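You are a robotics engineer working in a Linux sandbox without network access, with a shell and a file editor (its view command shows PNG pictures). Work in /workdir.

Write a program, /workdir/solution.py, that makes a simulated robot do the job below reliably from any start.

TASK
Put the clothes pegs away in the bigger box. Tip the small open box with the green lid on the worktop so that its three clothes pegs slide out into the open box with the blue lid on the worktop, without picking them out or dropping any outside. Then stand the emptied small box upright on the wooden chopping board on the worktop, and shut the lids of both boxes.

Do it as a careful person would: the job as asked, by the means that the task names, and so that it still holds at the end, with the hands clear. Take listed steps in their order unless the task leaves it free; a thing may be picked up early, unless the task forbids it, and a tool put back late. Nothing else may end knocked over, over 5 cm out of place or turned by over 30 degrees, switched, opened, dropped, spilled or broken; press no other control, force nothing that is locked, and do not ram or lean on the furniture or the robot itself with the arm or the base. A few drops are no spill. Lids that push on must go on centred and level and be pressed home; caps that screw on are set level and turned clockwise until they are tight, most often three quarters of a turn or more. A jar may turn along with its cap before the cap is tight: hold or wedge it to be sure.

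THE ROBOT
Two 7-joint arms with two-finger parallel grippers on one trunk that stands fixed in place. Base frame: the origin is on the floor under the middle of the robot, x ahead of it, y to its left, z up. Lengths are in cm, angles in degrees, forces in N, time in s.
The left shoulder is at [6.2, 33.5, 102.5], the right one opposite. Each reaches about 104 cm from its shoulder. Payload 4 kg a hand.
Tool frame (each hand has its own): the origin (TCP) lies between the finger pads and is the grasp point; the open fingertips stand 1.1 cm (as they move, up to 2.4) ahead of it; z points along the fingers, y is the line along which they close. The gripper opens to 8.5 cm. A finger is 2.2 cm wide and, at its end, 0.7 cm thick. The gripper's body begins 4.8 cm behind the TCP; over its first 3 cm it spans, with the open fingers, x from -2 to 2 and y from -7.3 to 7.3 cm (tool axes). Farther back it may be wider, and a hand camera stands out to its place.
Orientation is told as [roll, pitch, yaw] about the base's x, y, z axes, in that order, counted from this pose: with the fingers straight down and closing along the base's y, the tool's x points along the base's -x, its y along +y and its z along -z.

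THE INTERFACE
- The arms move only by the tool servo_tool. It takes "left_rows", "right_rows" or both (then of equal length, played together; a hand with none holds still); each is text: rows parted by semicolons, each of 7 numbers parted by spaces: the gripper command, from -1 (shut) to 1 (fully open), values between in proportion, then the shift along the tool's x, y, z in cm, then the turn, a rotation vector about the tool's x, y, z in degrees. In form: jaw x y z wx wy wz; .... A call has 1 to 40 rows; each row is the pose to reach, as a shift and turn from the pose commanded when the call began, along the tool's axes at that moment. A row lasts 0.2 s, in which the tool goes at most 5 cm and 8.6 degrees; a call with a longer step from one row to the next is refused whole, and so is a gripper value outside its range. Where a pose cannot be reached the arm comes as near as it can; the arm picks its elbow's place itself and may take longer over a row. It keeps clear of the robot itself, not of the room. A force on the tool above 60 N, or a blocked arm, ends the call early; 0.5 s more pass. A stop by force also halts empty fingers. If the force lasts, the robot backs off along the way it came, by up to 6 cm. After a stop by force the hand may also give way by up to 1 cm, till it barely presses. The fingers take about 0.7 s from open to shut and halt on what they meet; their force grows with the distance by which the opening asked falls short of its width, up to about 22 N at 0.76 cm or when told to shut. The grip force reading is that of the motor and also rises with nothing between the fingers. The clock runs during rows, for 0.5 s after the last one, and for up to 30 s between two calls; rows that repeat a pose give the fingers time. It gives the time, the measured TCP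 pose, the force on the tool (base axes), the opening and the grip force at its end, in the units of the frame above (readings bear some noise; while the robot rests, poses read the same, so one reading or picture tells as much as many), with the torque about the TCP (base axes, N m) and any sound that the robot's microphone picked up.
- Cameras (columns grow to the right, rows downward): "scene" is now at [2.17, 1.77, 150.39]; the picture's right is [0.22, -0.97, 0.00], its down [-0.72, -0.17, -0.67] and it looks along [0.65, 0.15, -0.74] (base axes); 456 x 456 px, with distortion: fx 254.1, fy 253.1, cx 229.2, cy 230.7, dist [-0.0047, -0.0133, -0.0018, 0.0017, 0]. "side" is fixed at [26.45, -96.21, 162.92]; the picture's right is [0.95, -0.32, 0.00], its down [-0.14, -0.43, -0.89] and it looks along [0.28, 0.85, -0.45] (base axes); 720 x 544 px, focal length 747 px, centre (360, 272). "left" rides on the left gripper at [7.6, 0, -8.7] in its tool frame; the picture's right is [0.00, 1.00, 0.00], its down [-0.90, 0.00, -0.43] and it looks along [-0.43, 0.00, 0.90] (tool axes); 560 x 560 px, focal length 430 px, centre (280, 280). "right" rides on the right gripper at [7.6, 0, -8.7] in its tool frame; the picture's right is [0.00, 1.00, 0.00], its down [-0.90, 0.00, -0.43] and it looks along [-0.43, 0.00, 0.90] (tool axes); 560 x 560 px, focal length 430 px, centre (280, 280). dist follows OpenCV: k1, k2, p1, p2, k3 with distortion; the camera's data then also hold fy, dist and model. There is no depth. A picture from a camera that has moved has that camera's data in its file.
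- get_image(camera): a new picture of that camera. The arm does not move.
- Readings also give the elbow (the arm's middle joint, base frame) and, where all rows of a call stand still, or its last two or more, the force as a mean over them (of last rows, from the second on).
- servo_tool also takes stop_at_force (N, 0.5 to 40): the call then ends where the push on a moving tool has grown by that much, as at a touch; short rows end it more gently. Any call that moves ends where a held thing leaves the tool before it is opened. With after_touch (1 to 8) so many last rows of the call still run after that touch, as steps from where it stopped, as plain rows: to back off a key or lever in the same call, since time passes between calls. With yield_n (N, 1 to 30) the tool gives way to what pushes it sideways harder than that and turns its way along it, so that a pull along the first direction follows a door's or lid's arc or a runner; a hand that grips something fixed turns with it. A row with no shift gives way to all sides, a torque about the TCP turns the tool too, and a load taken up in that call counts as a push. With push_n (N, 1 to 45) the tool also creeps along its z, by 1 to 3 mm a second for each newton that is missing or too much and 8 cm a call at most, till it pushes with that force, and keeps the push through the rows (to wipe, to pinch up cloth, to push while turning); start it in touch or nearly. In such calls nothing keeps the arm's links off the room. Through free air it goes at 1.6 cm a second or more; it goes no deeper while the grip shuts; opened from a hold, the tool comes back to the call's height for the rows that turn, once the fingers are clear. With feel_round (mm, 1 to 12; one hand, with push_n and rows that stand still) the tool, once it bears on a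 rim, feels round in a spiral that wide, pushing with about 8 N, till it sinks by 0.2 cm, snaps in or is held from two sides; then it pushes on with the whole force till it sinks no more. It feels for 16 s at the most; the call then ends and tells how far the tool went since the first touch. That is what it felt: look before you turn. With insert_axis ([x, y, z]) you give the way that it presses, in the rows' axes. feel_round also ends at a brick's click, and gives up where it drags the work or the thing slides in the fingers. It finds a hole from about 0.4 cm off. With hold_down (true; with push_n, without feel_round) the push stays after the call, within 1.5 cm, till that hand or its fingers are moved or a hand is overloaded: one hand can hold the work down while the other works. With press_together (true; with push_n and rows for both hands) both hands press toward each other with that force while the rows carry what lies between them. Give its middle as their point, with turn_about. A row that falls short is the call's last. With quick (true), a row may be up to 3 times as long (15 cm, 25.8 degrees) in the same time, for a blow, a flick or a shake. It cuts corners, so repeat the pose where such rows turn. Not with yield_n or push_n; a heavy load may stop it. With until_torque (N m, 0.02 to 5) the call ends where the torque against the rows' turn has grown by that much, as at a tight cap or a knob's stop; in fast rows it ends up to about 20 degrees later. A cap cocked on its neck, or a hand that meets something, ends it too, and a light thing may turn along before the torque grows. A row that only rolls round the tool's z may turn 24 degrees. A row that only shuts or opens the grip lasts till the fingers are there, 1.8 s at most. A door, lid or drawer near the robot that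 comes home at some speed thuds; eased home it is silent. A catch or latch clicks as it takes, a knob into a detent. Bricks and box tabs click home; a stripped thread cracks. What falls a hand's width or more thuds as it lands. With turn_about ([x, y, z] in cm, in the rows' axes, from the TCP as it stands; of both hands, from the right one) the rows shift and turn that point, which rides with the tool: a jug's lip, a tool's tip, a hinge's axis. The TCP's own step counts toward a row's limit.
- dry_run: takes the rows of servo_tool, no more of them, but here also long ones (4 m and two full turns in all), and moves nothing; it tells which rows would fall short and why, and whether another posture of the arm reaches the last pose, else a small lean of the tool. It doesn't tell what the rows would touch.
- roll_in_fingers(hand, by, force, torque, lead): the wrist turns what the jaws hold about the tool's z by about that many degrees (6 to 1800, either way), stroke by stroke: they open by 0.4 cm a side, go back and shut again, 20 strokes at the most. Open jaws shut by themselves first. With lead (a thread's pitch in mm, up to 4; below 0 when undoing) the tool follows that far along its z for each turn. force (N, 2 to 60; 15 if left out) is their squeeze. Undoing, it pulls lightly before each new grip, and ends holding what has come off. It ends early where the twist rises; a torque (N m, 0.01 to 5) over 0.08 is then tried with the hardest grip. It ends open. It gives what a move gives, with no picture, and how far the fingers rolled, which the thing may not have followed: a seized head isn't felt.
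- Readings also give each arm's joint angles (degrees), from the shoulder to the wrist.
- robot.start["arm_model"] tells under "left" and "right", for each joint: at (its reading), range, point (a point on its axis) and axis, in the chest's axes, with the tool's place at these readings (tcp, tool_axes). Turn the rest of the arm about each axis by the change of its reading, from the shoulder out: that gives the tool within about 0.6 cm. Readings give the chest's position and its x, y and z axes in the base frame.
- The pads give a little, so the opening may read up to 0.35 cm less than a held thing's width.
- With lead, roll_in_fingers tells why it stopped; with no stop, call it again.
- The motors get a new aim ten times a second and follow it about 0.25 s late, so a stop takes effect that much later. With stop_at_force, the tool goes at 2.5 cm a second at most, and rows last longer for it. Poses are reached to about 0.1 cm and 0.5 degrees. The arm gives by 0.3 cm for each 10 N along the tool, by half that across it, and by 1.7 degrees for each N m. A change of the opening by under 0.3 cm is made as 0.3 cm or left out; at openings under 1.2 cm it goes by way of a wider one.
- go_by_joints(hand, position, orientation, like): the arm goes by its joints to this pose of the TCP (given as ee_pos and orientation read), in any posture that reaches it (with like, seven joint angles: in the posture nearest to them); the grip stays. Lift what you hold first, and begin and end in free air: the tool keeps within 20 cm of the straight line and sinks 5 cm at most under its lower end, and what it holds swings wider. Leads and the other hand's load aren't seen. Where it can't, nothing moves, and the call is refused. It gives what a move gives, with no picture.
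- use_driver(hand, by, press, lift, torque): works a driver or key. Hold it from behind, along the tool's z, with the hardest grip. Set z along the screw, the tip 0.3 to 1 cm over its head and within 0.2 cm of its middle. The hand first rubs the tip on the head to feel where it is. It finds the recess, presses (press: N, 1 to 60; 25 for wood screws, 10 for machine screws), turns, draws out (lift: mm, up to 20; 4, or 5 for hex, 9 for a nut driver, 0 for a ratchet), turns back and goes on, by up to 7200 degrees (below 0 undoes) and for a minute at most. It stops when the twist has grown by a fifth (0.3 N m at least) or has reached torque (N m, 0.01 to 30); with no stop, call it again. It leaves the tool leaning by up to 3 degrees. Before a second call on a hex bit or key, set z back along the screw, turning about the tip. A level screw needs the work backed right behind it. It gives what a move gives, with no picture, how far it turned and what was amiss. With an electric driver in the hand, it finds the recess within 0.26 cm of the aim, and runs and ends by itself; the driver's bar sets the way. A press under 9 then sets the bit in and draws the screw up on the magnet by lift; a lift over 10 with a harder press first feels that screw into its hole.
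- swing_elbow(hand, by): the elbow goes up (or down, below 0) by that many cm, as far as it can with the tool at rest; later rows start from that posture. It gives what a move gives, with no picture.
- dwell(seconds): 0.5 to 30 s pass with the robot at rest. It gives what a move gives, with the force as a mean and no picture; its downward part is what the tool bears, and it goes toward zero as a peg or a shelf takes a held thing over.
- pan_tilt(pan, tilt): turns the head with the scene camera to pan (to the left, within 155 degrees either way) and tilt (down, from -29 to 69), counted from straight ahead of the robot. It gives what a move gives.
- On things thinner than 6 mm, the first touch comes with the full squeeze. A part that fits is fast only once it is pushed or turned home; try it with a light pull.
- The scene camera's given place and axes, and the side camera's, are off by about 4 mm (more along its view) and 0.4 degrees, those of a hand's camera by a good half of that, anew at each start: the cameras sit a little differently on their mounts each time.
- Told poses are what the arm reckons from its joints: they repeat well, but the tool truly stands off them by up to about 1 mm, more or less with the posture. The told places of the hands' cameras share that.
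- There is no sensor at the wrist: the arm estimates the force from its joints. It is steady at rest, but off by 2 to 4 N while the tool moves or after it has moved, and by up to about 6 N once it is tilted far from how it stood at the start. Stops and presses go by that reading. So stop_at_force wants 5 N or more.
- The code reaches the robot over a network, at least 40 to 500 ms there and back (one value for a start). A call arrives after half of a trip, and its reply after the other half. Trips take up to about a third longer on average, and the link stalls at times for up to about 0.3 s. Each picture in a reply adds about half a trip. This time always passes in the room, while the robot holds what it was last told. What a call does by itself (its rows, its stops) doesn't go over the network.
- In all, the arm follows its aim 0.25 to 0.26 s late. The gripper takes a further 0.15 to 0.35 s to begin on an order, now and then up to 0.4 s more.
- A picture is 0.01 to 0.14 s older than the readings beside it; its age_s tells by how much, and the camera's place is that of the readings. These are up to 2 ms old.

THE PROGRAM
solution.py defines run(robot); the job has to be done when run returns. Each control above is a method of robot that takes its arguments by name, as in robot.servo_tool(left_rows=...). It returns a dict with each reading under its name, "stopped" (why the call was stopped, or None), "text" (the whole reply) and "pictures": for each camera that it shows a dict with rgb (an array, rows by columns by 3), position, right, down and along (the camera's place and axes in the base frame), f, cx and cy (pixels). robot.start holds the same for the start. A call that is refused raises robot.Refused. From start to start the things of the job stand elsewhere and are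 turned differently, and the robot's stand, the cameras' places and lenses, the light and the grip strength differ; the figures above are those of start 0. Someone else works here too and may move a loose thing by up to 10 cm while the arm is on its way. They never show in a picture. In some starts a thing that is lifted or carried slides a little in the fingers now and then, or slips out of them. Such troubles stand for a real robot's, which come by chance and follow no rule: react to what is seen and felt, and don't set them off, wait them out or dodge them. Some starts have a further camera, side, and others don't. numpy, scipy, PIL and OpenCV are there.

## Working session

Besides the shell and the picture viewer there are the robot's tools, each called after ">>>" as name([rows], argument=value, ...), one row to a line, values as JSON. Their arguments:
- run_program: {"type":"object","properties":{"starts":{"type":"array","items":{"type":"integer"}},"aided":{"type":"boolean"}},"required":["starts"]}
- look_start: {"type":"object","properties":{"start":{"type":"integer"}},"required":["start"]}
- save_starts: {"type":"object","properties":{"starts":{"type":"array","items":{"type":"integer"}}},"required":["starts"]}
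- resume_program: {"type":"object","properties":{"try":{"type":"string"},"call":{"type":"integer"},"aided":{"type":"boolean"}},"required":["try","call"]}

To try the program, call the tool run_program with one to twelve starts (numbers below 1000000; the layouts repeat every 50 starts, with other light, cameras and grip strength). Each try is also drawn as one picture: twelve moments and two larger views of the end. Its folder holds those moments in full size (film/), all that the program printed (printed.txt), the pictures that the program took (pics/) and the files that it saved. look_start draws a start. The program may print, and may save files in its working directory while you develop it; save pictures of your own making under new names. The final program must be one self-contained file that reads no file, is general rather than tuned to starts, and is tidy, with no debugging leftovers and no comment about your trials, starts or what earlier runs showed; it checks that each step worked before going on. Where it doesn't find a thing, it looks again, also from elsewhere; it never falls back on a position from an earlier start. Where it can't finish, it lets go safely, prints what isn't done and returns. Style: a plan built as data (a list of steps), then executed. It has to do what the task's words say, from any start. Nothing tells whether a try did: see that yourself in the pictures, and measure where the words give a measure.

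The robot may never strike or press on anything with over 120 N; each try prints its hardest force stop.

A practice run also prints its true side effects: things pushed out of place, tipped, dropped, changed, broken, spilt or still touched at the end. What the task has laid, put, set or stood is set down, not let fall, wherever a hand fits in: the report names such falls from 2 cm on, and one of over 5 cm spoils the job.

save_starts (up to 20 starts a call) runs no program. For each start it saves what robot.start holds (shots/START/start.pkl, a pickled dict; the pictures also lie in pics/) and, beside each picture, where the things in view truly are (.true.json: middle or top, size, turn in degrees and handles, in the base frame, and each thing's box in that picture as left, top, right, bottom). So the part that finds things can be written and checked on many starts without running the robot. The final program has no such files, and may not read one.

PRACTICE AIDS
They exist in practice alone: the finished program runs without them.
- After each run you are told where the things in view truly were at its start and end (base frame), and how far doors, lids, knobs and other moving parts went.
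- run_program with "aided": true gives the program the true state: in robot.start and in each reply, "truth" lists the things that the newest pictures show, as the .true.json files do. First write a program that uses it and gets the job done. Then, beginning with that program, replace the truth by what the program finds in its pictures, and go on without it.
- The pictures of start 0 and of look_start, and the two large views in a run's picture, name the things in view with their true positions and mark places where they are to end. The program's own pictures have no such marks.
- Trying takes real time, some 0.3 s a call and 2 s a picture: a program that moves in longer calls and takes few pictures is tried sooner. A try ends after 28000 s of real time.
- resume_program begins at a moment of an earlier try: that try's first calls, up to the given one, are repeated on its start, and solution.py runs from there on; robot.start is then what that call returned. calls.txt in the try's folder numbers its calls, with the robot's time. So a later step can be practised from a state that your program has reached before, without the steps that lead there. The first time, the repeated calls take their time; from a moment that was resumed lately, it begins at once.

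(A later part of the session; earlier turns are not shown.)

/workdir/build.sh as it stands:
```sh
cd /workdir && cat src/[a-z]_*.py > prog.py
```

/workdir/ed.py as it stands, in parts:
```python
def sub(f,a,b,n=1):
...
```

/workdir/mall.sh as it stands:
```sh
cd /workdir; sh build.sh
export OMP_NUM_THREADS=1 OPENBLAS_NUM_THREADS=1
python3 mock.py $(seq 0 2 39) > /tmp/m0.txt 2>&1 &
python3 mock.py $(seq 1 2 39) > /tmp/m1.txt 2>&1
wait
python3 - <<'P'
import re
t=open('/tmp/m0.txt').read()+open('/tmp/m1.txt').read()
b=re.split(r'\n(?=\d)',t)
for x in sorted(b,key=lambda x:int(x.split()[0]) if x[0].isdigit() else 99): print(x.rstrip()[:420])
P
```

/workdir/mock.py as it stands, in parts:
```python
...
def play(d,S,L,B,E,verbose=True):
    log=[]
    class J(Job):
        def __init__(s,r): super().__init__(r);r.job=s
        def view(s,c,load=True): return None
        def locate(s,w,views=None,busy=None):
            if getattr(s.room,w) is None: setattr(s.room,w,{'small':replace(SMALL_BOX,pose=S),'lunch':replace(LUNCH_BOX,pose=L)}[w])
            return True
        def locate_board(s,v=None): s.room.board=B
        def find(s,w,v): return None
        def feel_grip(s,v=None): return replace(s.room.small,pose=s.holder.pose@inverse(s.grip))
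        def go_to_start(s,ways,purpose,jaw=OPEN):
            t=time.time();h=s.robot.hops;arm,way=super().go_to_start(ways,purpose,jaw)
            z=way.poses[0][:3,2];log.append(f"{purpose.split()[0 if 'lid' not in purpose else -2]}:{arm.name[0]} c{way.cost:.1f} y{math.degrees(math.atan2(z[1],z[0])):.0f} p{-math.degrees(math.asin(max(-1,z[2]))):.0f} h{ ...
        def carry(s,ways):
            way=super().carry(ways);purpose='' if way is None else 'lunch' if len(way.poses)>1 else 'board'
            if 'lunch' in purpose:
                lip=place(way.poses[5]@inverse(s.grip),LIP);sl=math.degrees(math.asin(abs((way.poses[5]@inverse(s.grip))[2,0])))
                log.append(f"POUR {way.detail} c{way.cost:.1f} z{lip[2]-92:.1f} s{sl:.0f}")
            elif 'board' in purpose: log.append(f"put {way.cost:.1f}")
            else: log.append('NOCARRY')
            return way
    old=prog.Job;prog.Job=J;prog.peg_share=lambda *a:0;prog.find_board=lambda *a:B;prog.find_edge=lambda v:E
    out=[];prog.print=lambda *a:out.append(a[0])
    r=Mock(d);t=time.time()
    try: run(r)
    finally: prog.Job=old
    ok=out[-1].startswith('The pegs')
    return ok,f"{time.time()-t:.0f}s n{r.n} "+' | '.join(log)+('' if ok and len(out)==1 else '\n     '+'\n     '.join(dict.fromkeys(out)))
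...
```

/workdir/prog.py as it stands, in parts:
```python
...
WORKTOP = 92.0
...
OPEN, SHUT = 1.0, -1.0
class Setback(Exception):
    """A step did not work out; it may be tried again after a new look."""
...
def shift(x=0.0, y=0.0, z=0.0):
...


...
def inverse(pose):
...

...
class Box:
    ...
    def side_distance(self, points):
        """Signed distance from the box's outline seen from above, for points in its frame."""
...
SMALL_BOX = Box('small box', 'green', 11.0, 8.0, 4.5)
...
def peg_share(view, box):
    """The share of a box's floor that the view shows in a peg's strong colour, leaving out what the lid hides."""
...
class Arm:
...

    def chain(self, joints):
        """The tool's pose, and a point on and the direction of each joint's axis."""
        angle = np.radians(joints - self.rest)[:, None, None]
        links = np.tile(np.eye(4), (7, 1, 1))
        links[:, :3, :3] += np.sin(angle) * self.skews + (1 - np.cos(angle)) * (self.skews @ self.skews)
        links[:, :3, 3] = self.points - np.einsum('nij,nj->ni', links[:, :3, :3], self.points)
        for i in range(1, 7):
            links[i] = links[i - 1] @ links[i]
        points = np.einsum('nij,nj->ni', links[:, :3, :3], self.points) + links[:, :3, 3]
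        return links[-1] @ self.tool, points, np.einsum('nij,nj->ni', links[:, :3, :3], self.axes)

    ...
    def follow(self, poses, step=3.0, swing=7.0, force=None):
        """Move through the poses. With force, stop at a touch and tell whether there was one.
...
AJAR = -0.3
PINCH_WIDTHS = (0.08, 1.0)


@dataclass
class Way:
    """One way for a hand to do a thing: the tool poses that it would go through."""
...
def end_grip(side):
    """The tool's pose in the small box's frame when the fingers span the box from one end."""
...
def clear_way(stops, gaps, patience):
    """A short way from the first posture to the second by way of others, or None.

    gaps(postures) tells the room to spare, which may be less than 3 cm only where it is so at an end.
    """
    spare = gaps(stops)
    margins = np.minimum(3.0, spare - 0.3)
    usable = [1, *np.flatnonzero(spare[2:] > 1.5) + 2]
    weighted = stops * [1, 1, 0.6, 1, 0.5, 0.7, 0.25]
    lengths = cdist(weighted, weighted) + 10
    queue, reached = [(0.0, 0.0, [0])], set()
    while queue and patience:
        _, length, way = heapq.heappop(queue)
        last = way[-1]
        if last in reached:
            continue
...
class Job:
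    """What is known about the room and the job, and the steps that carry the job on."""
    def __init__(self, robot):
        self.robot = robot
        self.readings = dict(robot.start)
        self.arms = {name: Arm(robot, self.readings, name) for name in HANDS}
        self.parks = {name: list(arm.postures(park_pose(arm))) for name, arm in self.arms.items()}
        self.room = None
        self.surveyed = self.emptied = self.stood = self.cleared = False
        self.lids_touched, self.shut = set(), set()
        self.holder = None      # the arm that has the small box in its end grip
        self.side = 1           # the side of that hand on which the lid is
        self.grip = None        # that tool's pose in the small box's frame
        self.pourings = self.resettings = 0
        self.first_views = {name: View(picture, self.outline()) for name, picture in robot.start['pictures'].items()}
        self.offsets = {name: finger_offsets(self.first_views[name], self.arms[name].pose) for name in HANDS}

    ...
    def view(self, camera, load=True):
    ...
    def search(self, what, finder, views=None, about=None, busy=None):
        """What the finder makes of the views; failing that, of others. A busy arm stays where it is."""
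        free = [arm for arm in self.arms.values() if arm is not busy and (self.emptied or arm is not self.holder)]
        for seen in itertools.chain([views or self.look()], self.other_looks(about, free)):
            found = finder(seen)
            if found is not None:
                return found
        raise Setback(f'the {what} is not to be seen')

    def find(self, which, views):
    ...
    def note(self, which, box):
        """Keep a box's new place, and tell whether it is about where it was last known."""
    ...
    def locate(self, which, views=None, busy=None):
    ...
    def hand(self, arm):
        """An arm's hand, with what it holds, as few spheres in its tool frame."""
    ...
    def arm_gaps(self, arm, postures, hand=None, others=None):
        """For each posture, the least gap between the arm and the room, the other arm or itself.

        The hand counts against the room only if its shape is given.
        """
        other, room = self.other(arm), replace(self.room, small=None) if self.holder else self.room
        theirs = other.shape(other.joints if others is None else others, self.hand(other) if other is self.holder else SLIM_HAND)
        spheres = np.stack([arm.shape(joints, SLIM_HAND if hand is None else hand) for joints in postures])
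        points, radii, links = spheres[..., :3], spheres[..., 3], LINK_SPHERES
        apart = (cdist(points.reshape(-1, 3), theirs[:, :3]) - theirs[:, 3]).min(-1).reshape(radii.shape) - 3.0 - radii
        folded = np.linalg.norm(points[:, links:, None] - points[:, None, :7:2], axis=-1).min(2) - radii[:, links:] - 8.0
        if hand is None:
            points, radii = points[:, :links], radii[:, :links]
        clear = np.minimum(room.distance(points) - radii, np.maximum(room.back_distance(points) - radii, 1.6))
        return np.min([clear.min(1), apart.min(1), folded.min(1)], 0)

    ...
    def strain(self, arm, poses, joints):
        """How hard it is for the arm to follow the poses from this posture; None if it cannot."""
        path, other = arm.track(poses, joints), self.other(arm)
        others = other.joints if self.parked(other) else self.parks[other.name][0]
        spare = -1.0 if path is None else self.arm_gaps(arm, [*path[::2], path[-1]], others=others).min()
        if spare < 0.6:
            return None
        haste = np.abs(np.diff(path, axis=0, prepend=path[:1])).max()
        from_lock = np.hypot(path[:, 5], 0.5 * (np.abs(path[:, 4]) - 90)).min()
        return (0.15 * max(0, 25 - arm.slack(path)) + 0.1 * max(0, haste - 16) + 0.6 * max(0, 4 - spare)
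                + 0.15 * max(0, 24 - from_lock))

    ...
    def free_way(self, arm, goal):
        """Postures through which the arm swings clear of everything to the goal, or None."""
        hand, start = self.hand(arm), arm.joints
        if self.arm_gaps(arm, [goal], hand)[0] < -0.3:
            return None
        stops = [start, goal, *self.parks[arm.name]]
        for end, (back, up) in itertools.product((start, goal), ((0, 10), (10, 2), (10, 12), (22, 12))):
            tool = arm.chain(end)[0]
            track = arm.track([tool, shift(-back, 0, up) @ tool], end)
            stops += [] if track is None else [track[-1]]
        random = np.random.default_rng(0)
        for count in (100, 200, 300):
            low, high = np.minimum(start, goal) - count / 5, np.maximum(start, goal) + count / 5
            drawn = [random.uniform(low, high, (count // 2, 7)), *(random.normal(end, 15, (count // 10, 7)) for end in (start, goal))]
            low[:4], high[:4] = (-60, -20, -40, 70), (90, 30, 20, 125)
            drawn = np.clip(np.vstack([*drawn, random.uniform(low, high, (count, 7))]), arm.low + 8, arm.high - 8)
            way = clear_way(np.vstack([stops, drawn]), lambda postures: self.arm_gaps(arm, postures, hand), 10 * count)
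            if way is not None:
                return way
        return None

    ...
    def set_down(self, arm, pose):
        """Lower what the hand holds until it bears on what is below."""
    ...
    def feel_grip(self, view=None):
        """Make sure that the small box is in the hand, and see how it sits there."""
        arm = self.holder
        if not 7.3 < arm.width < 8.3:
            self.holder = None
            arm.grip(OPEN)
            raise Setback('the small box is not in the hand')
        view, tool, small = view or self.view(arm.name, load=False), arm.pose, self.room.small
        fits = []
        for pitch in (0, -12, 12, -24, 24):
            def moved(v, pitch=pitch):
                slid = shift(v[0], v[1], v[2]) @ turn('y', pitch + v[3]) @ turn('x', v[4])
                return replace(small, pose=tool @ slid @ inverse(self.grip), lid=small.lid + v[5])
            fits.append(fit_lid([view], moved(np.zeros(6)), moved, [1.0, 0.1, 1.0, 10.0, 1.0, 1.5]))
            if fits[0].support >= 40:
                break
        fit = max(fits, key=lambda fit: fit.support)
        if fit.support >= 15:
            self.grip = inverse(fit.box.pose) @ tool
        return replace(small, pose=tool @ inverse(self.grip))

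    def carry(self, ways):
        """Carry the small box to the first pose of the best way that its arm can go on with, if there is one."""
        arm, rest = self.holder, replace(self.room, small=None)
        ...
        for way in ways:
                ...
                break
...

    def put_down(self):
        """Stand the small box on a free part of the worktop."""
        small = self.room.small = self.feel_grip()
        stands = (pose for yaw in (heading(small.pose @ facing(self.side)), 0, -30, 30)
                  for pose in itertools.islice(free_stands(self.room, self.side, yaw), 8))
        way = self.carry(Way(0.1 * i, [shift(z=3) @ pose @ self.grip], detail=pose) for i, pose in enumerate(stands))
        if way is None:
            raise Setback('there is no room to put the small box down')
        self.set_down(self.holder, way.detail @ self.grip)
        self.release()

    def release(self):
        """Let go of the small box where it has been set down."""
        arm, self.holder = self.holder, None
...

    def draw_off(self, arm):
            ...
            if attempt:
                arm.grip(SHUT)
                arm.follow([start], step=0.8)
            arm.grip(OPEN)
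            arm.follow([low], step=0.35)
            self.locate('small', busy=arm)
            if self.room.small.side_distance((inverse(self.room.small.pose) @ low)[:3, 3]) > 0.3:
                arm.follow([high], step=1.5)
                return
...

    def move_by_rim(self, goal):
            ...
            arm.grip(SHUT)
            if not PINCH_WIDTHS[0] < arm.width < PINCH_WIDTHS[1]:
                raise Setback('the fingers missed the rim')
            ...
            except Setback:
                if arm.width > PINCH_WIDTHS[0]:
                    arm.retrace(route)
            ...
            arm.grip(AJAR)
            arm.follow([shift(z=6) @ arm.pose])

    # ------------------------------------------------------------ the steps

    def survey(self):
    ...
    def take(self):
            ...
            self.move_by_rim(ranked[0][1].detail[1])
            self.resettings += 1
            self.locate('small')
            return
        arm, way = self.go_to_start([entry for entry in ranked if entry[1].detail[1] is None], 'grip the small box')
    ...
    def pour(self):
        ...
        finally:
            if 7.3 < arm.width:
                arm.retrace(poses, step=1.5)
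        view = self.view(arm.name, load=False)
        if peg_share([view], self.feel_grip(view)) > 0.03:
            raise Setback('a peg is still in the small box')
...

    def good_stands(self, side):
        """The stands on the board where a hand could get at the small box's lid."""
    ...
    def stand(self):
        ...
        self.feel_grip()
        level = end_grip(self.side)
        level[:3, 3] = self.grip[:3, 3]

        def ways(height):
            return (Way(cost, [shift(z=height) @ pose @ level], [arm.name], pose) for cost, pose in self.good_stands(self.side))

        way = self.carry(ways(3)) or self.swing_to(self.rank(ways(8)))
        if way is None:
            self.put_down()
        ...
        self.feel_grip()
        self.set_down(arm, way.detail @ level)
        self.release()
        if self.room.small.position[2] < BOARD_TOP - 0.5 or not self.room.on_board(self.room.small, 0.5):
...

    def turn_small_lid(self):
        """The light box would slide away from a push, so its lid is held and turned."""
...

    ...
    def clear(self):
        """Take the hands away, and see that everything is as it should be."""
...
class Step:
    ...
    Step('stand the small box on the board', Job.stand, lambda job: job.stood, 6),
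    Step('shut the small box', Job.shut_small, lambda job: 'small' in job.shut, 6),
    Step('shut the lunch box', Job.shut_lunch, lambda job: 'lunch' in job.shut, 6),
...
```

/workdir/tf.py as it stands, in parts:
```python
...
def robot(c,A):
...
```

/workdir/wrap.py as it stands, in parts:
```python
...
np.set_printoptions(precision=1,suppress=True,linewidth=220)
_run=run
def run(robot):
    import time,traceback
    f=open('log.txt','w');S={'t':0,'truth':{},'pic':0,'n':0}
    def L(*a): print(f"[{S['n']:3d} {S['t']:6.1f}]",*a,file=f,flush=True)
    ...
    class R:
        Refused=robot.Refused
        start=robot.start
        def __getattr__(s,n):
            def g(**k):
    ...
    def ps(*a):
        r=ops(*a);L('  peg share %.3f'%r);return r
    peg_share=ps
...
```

```bash
cd /workdir; python3 - <<'E'
from ed import *
f='src/e_job.py'
# height preference in free swings
sub('src/d_plan.py','''    gaps(postures) tells the room to spare, which may be less than 3 cm only where it is so at an end.
''','''    gaps(postures) tells the room to spare in several respects. Each may be less than 3 cm only near an end where it is so.
''')
sub('src/d_plan.py',"np.flatnonzero(spare[2:] > 1.5) + 2]","np.flatnonzero(spare[2:].min(1) > 1.5) + 2]")
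sub(f,'''        The hand counts against the room only if its shape is given.
''','''        The hand counts against the room only if its shape is given. The hand's height over the worktop is told too.
''')
sub(f,'''        if hand is None:
            points, radii = points[:, :links], radii[:, :links]
''','''        height = (points[:, links:, 2] - radii[:, links:]).min(1) - WORKTOP
        if hand is None:
            points, radii = points[:, :links], radii[:, :links]
''')
sub(f,"        return np.min([clear.min(1), apart.min(1), folded.min(1)], 0)","        return np.c_[np.min([clear.min(1), apart.min(1), folded.min(1)], 0), height]")
sub(f,"others=others).min()","others=others)[:, 0].min()")
sub(f,'''        """Postures through which the arm swings clear of everything to the goal, or None."""''','''        """Postures through which the arm swings clear of everything to the goal, high if it can; or None."""''')
sub(f,"[goal], hand)[0] < -0.3","[goal], hand)[0, 0] < -0.3")
sub(f,"        for count in (100, 200, 300):","        for count, height in ((100, 15), (200, 11), (200, 0), (300, 0)):")
sub(f,"            way = clear_way(np.vstack([stops, drawn]), lambda postures: self.arm_gaps(arm, postures, hand), 10 * count)",
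"            way = clear_way(np.vstack([stops, drawn]),\n                            lambda postures: self.arm_gaps(arm, postures, hand) - (0, height), 10 * count)")
# loss of the box
sub(f,'''        if not 7.3 < arm.width < 8.3:
            self.holder = None
            arm.grip(OPEN)
            raise Setback('the small box is not in the hand')
''','''        if not arm.holds(BOX_WIDTHS):
            self.lids_touched.add('small')
            self.release()
            raise Setback('the small box has slipped out of the hand')
''')
sub(f,'''            arm.grip(SHUT)
            self.holder, self.side, self.grip = arm, side, end_grip(side)
''','''            arm.grip(SHUT)
            if not arm.holds(BOX_WIDTHS):
                raise Setback('the fingers missed the small box')
            self.holder, self.side, self.grip = arm, side, end_grip(side)
''')
sub(f,"if not PINCH_WIDTHS[0] < arm.width < PINCH_WIDTHS[1]:","if not arm.holds(PINCH_WIDTHS):",0)
sub(f,"if arm.width > PINCH_WIDTHS[0]:","if arm.holds(PINCH_WIDTHS):")
sub(f,"if 7.3 < arm.width:","if arm.holds(BOX_WIDTHS):")
sub('src/d_plan.py',"PINCH_WIDTHS = (0.08, 1.0)\n","PINCH_WIDTHS = (0.08, 1.0)\nBOX_WIDTHS = (7.3, 8.3)\n")
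sub('src/c_robot.py','''    def chain(self, joints):''','''    def holds(self, widths):
        return widths[0] < self.width < widths[1]

    def chain(self, joints):''')
sub(f,'''        """Let go of the small box where it has been set down."""''','''        """Let go of the small box, which is taken to stand under the hand."""''')
sub(f,'''            if self.room.small.side_distance((inverse(self.room.small.pose) @ low)[:3, 3]) > 0.3:
''','''            tip = (inverse(self.room.small.pose) @ low)[:3, 3]
            if self.room.small.side_distance(tip) > 0.3 or tip[2] > SMALL_BOX.height + 3:
''')
# level grip
sub(f,'''    def carry(self, ways):''','''    def level_grip(self):
        """The grip that the small box has once it stands: the fingers may stay where they are, but it turns level."""
        grip = end_grip(self.side)
        grip[:3, 3] = self.grip[:3, 3]
        return grip

    def carry(self, ways):''')
sub(f,'''        level = end_grip(self.side)
        level[:3, 3] = self.grip[:3, 3]

        def ways(height):
            return (Way(cost, [shift(z=height) @ pose @ level], [arm.name], pose) for cost, pose in self.good_stands(self.side))
''','''
        def ways(height):
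            return (Way(cost, [shift(z=height) @ pose @ self.level_grip()], [arm.name], pose)
                    for cost, pose in self.good_stands(self.side))
''')
sub(f,"        self.set_down(arm, way.detail @ level)\n","        self.set_down(arm, way.detail @ self.level_grip())\n")
sub(f,"        way = self.carry(Way(0.1 * i, [shift(z=3) @ pose @ self.grip], detail=pose) for i, pose in enumerate(stands))",
"        way = self.carry(Way(0.1 * i, [shift(z=3) @ pose @ self.level_grip()], detail=pose) for i, pose in enumerate(stands))")
sub(f,"        self.set_down(self.holder, way.detail @ self.grip)\n","        self.feel_grip()\n        self.set_down(self.holder, way.detail @ self.level_grip())\n")
# rim move: always look afterwards
sub(f,'''            arm.follow([shift(z=6) @ arm.pose])

''','''            arm.follow([shift(z=6) @ arm.pose])
            self.locate('small')

''')
sub(f,'''            self.resettings += 1
            self.locate('small')
''','''            self.resettings += 1
''')
# pegs
sub(f,"peg_share([view], self.feel_grip(view))","peg_share(view, self.feel_grip(view))")
sub(f,"self.surveyed = self.emptied = self.stood = self.cleared = False","self.surveyed = self.emptied = self.stood = self.pegs_seen = self.cleared = False")
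sub(f,'''    def turn_small_lid(self):''','''    def see_pegs(self):
        def pegs(views):
            self.note('lunch', self.find('lunch', views) or self.room.lunch)
            return any(peg_share(view, self.room.lunch) > 0.008 for view in views) or None

        self.pegs_seen = self.search('pegs in the lunch box', pegs, about=self.room.lunch.position)

    def turn_small_lid(self):''')
sub(f,"raise Setback(f'the {what} is not to be seen')","raise Setback(f'no camera shows the {what}')")
sub(f,'''    Step('shut the small box',''','''    Step('see that the pegs lie in the lunch box', Job.see_pegs, lambda job: job.pegs_seen, 2),
    Step('shut the small box',''')
sub('mock.py',"def view(s,c,load=True): return None","def view(s,c,load=True): return None\n        def see_pegs(s): s.pegs_seen=True")
sub('wrap.py',"        start=robot.start\n","        start=dict(robot.start,pictures={k:v for k,v in robot.start['pictures'].items() if k!='side' or not NOSIDE})\n")
sub('wrap.py',"_run=run\n","_run=run\nNOSIDE=True\n")
sub('wrap.py',"r=ops(*a);L('  peg share %.3f'%r);return r","r=ops(*a);L('  peg share %.3f'%r if a[1].colour=='green' else '  lunch pegs %.3f'%r);return r")
E
sh dev.sh; python3 -m pyflakes prog.py 2>&1 | head; time sh mall.sh
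```

```text
python3.13: No module named pyflakes
Traceback (most recent call last):
  File "/workdir/mock.py", line 67, in <module>
    ok,msg=play(*layout(s));print(s,msg,flush=True)
           ~~~~^^^^^^^^^^^^
  File "/workdir/mock.py", line 58, in play
    try: run(r)
         ~~~^^^
  File "/workdir/prog.py", line 1617, in run
    step.action(job)
    ~~~~~~~~~~~^^^^^
  File "/workdir/prog.py", line 1504, in see_pegs
    self.pegs_seen = self.search('pegs in th
real	1m9.891s
user	1m18.735s
sys	0m0.190s
```

```bash
cd /workdir; sed -i "s/prog.peg_share=lambda \*a:0/prog.peg_share=lambda v,b:0 if b.colour=='green' else 1/" mock.py; cp /tmp/m0.txt /tmp/m0_old.txt; timeout 570 sh mall.sh | cut -c1-230
```

```text
0 11s n59 grip:r c9.7 y0 p23 h5 | POUR (1, -30, 4, 2.5) c9.7 z15.3 s4 | put 0.0 | green:l c1.2 y-21 p52 h6 | green:l c0.0 y-45 p62 h1 | blue:r c0.7 y15 p50 h2
1 72s n82 move:r c1.5 y180 p90 h4 | grip:l c4.7 y30 p23 h12 | POUR (-1, -10, 12, 2.7) c4.7 z10.6 s12 | NOCARRY | green:r c0.4 y84 p18 h10 | green:l c0.0 y-45 p62 h1 | blue:r c0.0 y45 p62 h1
2 20s n72 grip:l c6.8 y0 p23 h6 | POUR (1, -50, 12, 0.8) c7.3 z7.8 s12 | put 1.2 | green:l c0.4 y-54 p18 h1 | green:l c0.0 y-15 p62 h2 | blue:r c3.1 y-0 p40 h2
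3 11s n82 grip:r c10.0 y0 p23 h6 | POUR (1, 40, 22, 1.1) c10.0 z11.1 s22 | put 0.6 | green:l c1.5 y-13 p61 h7 | green:l c0.0 y-15 p62 h1 | blue:r c0.6 y15 p50 h4
4 10s n74 grip:r c8.0 y0 p23 h6 | POUR (1, 50, 4, 2.3) c8.0 z12.9 s4 | put 0.3 | green:l c1.2 y-6 p52 h6 | green:l c0.0 y-30 p62 h1 | blue:r c0.5 y15 p50 h2
5 70s n82 move:r c0.0 y180 p90 h3 | grip:r c4.7 y0 p23 h5 | POUR (1, 70, 4, 2.6) c4.7 z10.2 s4 | put 4.8 | green:r c0.6 y61 p27 h5 | green:l c0.0 y-60 p62 h1 | blue:r c0.0 y75 p76 h2
6 9s n61 grip:r c8.3 y0 p23 h6 | POUR (1, -30, 4, 3.1) c8.3 z15.5 s4 | put 0.0 | green:l c1.2 y-21 p52 h6 | green:l c0.0 y-45 p62 h1 | blue:r c1.4 y30 p40 h2
7 15s n76 grip:l c9.6 y0 p23 h6 | POUR (1, -30, 4, 2.5) c9.6 z15.3 s4 | put 0.9 | green:r c0.4 y51 p18 h8 | green:l c0.0 y-60 p62 h2 | blue:r c0.6 y15 p50 h2
8 32s n76 move:r c1.8 y180 p90 h2 | grip:l c4.9 y-0 p23 h10 | POUR (-1, -30, 12, 2.7) c4.9 z10.6 s12 | put 0.9 | green:r c0.4 y69 p18 h10 | green:l c0.0 y-45 p62 h1 | blue:r c0.0 y30 p62 h1
9 11s n60 grip:r c3.5 y0 p23 h6 | POUR (1, -10, 4, 3.1) c3.5 z10.9 s4 | put 0.0 | green:l c1.2 y-21 p52 h6 | green:l c0.0 y-45 p62 h1 | blue:l c0.8 y-45 p50 h2
10 22s n85 move:r c1.5 y180 p90 h3 | grip:l c3.9 y30 p23 h10 | POUR (-1, -50, 4, 3.1) c3.9 z10.9 s4 | put 0.9 | green:l c0.4 y69 p18 h1 | green:l c0.0 y-45 p62 h1 | blue:r c0.0 y60 p76 h1
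11 29s n89 move:r c1.2 y180 p90 h4 | grip:r c3.3 y60 p23 h7 | POUR (-1, 10, 4, 3.2) c3.3 z10.7 s4 | put 0.3 | green:l c1.5 y88 p61 h9 | green:l c0.0 y-75 p62 h1 | blue:r c2.9 y0 p40 h3
12 28s n64 grip:l c7.3 y0 p23 h3 | POUR (1, -40, 22, 2.3) c7.5 z11.7 s22 | put 1.2 | green:r c0.6 y61 p27 h12 | green:l c0.0 y-45 p62 h1 | blue:l c0.5 y-75 p50 h3
13 15s n66 grip:l c4.6 y0 p23 h7 | POUR (1, -30, 12, 1.4) c5.5 z7.3 s12 | put 0.9 | green:r c0.4 y51 p18 h9 | green:l c0.0 y-60 p62 h1 | blue:r c8.3 y0 p32 h2
14 13s n64 grip:r c5.8 y0 p23 h5 | POUR (1, -60, 4, 1.2) c5.8 z7.8 s4 | put 0.6 | green:r c0.4 y36 p18 h3 | green:l c0.0 y-15 p62 h1 | blue:r c3.0 y-30 p62 h2
15 14s n69 grip:l c4.6 y0 p23 h4 | POUR (1, -30, 4, 2.6) c4.6 z10.2 s4 | put 0.6 | green:r c0.4 y36 p18 h11 | green:l c0.1 y-60 p62 h1 | blue:l c4.3 y-45 p32 h6
16 19s n64 grip:l c4.6 y0 p23 h6 | POUR (1, 10, 12, 2.8) c4.6 z10.8 s12 | put 0.3 | green:r c0.4 y21 p18 h9 | green:l c0.1 y-45 p62 h1 | blue:l c0.1 y-75 p62 h2
   mock: elbow 113.34787577899164
   mock: elbow 109.11431375249771
17 32s n58 grip:r c10.2 y0 p23 h5 | POUR (1, -80, 4, 2.5) c10.2 z15.3 s4 | put 0.3 | green:l c1.2 y-6 p52 h6 | green:l c0.0 y-15 p62 h2 | blue:r c0.0 y15 p76 h1
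18 18s n81 grip:r c6.2 y0 p23 h6 | POUR (1, 40, 22, 3.1) c6.2 z12.1 s22 | put 0.9 | green:r c0.4 y51 p18 h2 | green:l c0.0 y-60 p62 h1 | blue:l c0.6 y0 p50 h4
19 30s n77 move:l c2.6 y-90 p90 h7 | grip:l c4.4 y30 p23 h3 | POUR (-1, 0, 12, 3.0) c4.4 z11.0 s12 | put 0.9 | green:r c0.6 y74 p27 h9 | green:l c0.0 y-30 p62 h1 | blue:r c0.0 y60 p62 h1
20 19s n60 grip:r c9.2 y0 p23 h6 | POUR (1, -30, 4, 2.9) c9.2 z15.9 s4 | put 0.6 | green:l c1.2 y9 p52 h6 | green:l c0.0 y-15 p62 h1 | blue:r c0.6 y15 p50 h2
21 15s n64 grip:l c5.6 y0 p23 h5 | POUR (1, 0, 12, 1.2) c5.6 z7.2 s12 | put 0.6 | green:r c0.4 y36 p18 h9 | green:l c0.1 y-60 p62 h1 | blue:r c6.9 y0 p40 h3
   mock: elbow 111.86361112852815
   mock: elbow 107.56517518254974
22 13s n67 grip:l c3.2 y0 p23 h6 | POUR (1, 30, 4, 3.2) c3.2 z10.7 s4 | put 0.9 | green:r c0.4 y51 p18 h11 | green:l c0.0 y-60 p62 h1 | blue:l c0.5 y-15 p50 h4
23 35s n81 grip:r c5.4 y0 p23 h6 | POUR (1, 30, 22, 2.7) c6.7 z11.8 s22 | put 0.3 | green:l c1.2 y-6 p52 h7 | green:l c0.0 y-30 p62 h1 | blue:r c0.0 y-15 p62 h3
24 16s n89 move:r c1.5 y180 p90 h4 | grip:l c6.9 y30 p23 h11 | POUR (-1, -90, 12, 2.3) c6.9 z11.0 s12 | put 1.2 | green:l c1.2 y-9 p52 h6 | green:l c0.0 y-60 p62 h1 | blue:r c0.0 y30 p62 h1
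25 9s n66 grip:l c5.0 y0 p23 h5 | POUR (1, -50, 4, 1.5) c5.0 z7.8 s4 | put 0.6 | green:r c0.4 y36 p18 h10 | green:l c0.0 y-15 p62 h1 | blue:r c4.9 y-45 p50 h3
26 12s n65 grip:l c4.3 y0 p23 h5 | POUR (1, -10, 4, 2.8) c4.3 z11.0 s4 | put 0.6 | green:r c0.4 y36 p18 h11 | green:l c0.1 y-30 p62 h1 | blue:r c0.4 y-0 p62 h3
27 20s n81 grip:l c5.1 y0 p23 h6 | POUR (1, -40, 4, 2.3) c5.1 z10.2 s4 | put 0.9 | green:r c0.4 y51 p18 h10 | green:l c0.0 y-60 p62 h1 | blue:r c1.1 y-30 p50 h3
28 13s n65 grip:l c5.3 y0 p23 h7 | POUR (1, -30, 4, 1.3) c5.3 z7.8 s4 | put 0.9 | green:r c0.4 y51 p18 h10 | green:l c0.0 y-60 p62 h1 | blue:r c3.9 y15 p50 h2
29 14s n76 grip:l c6.7 y0 p23 h5 | POUR (1, -50, 12, 1.0) c6.7 z7.3 s12 | put 0.6 | green:r c0.4 y36 p18 h8 | green:l c0.0 y-30 p76 h1 | blue:r c2.5 y30 p40 h3
30 15s n59 grip:r c9.9 y0 p23 h5 | POUR (1, -60, 4, 2.5) c9.9 z15.3 s4 | put 0.3 | green:l c1.2 y-6 p52 h6 | green:l c0.0 y-30 p62 h2 | blue:r c0.1 y45 p62 h1
31 10s n75 grip:l c8.9 y0 p23 h5 | POUR (1, -90, 4, 3.1) c8.9 z15.5 s4 | put 1.2 | green:l c0.4 y-54 p18 h1 | green:l c0.0 y-30 p62 h2 | blue:r c0.0 y30 p76 h1
32 11s n77 grip:r c5.2 y0 p23 h5 | POUR (1, 40, 4, 2.6) c5.2 z10.2 s4 | put 0.0 | green:l c1.2 y-21 p52 h7 | green:l c0.0 y-45 p62 h1 | blue:r c0.7 y0 p50 h4
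33 14s n74 grip:l c6.7 y0 p23 h5 | POUR (1, -60, 4, 0.8) c6.7 z7.9 s4 | put 0.3 | green:r c0.4 y21 p18 h10 | green:l c0.0 y-45 p76 h2 | blue:r c0.0 y60 p62 h1
34 13s n75 grip:l c9.3 y0 p23 h5 | POUR (1, -50, 4, 3.0) c9.3 z16.0 s4 | put 0.3 | green:r c0.4 y21 p18 h10 | green:l c0.0 y-30 p62 h1 | blue:r c0.0 y75 p62 h1
35 30s n86 grip:l c4.3 y0 p23 h6 | POUR (1, -60, 12, 2.7) c5.4 z10.7 s12 | put 0.6 | green:r c0.4 y36 p18 h13 | green:l c0.0 y-45 p76 h2 | blue:l c3.6 y-60 p32 h4
36 9s n57 grip:r c4.5 y0 p23 h5 | POUR (1, -50, 4, 2.6) c4.5 z10.2 s4 | put 0.0 | green:l c1.2 y-21 p52 h5 | green:l c0.0 y-45 p62 h1 | blue:l c2.7 y-45 p40 h2
37 16s n60 grip:r c8.4 y0 p23 h5 | POUR (1, -40, 4, 3.1) c8.4 z15.5 s4 | put 0.0 | green:l c1.2 y-21 p52 h5 | green:l c0.0 y-45 p62 h1 | blue:r c0.0 y30 p76 h2
38 13s n82 grip:l c7.0 y0 p23 h7 | POUR (1, -70, 12, 0.8) c7.3 z7.3 s12 | put 0.6 | green:r c0.4 y36 p18 h10 | green:l c0.0 y-75 p62 h1 | blue:r c0.1 y30 p62 h2
39 14s n58 grip:r c8.9 y0 p23 h6 | POUR (1, -70, 4, 3.0) c8.9 z15.5 s4 | put 0.0 | green:l c1.2 y-21 p52 h6 | green:l c0.0 y-45 p62 h1 | blue:r c0.0 y60 p62 h1
```

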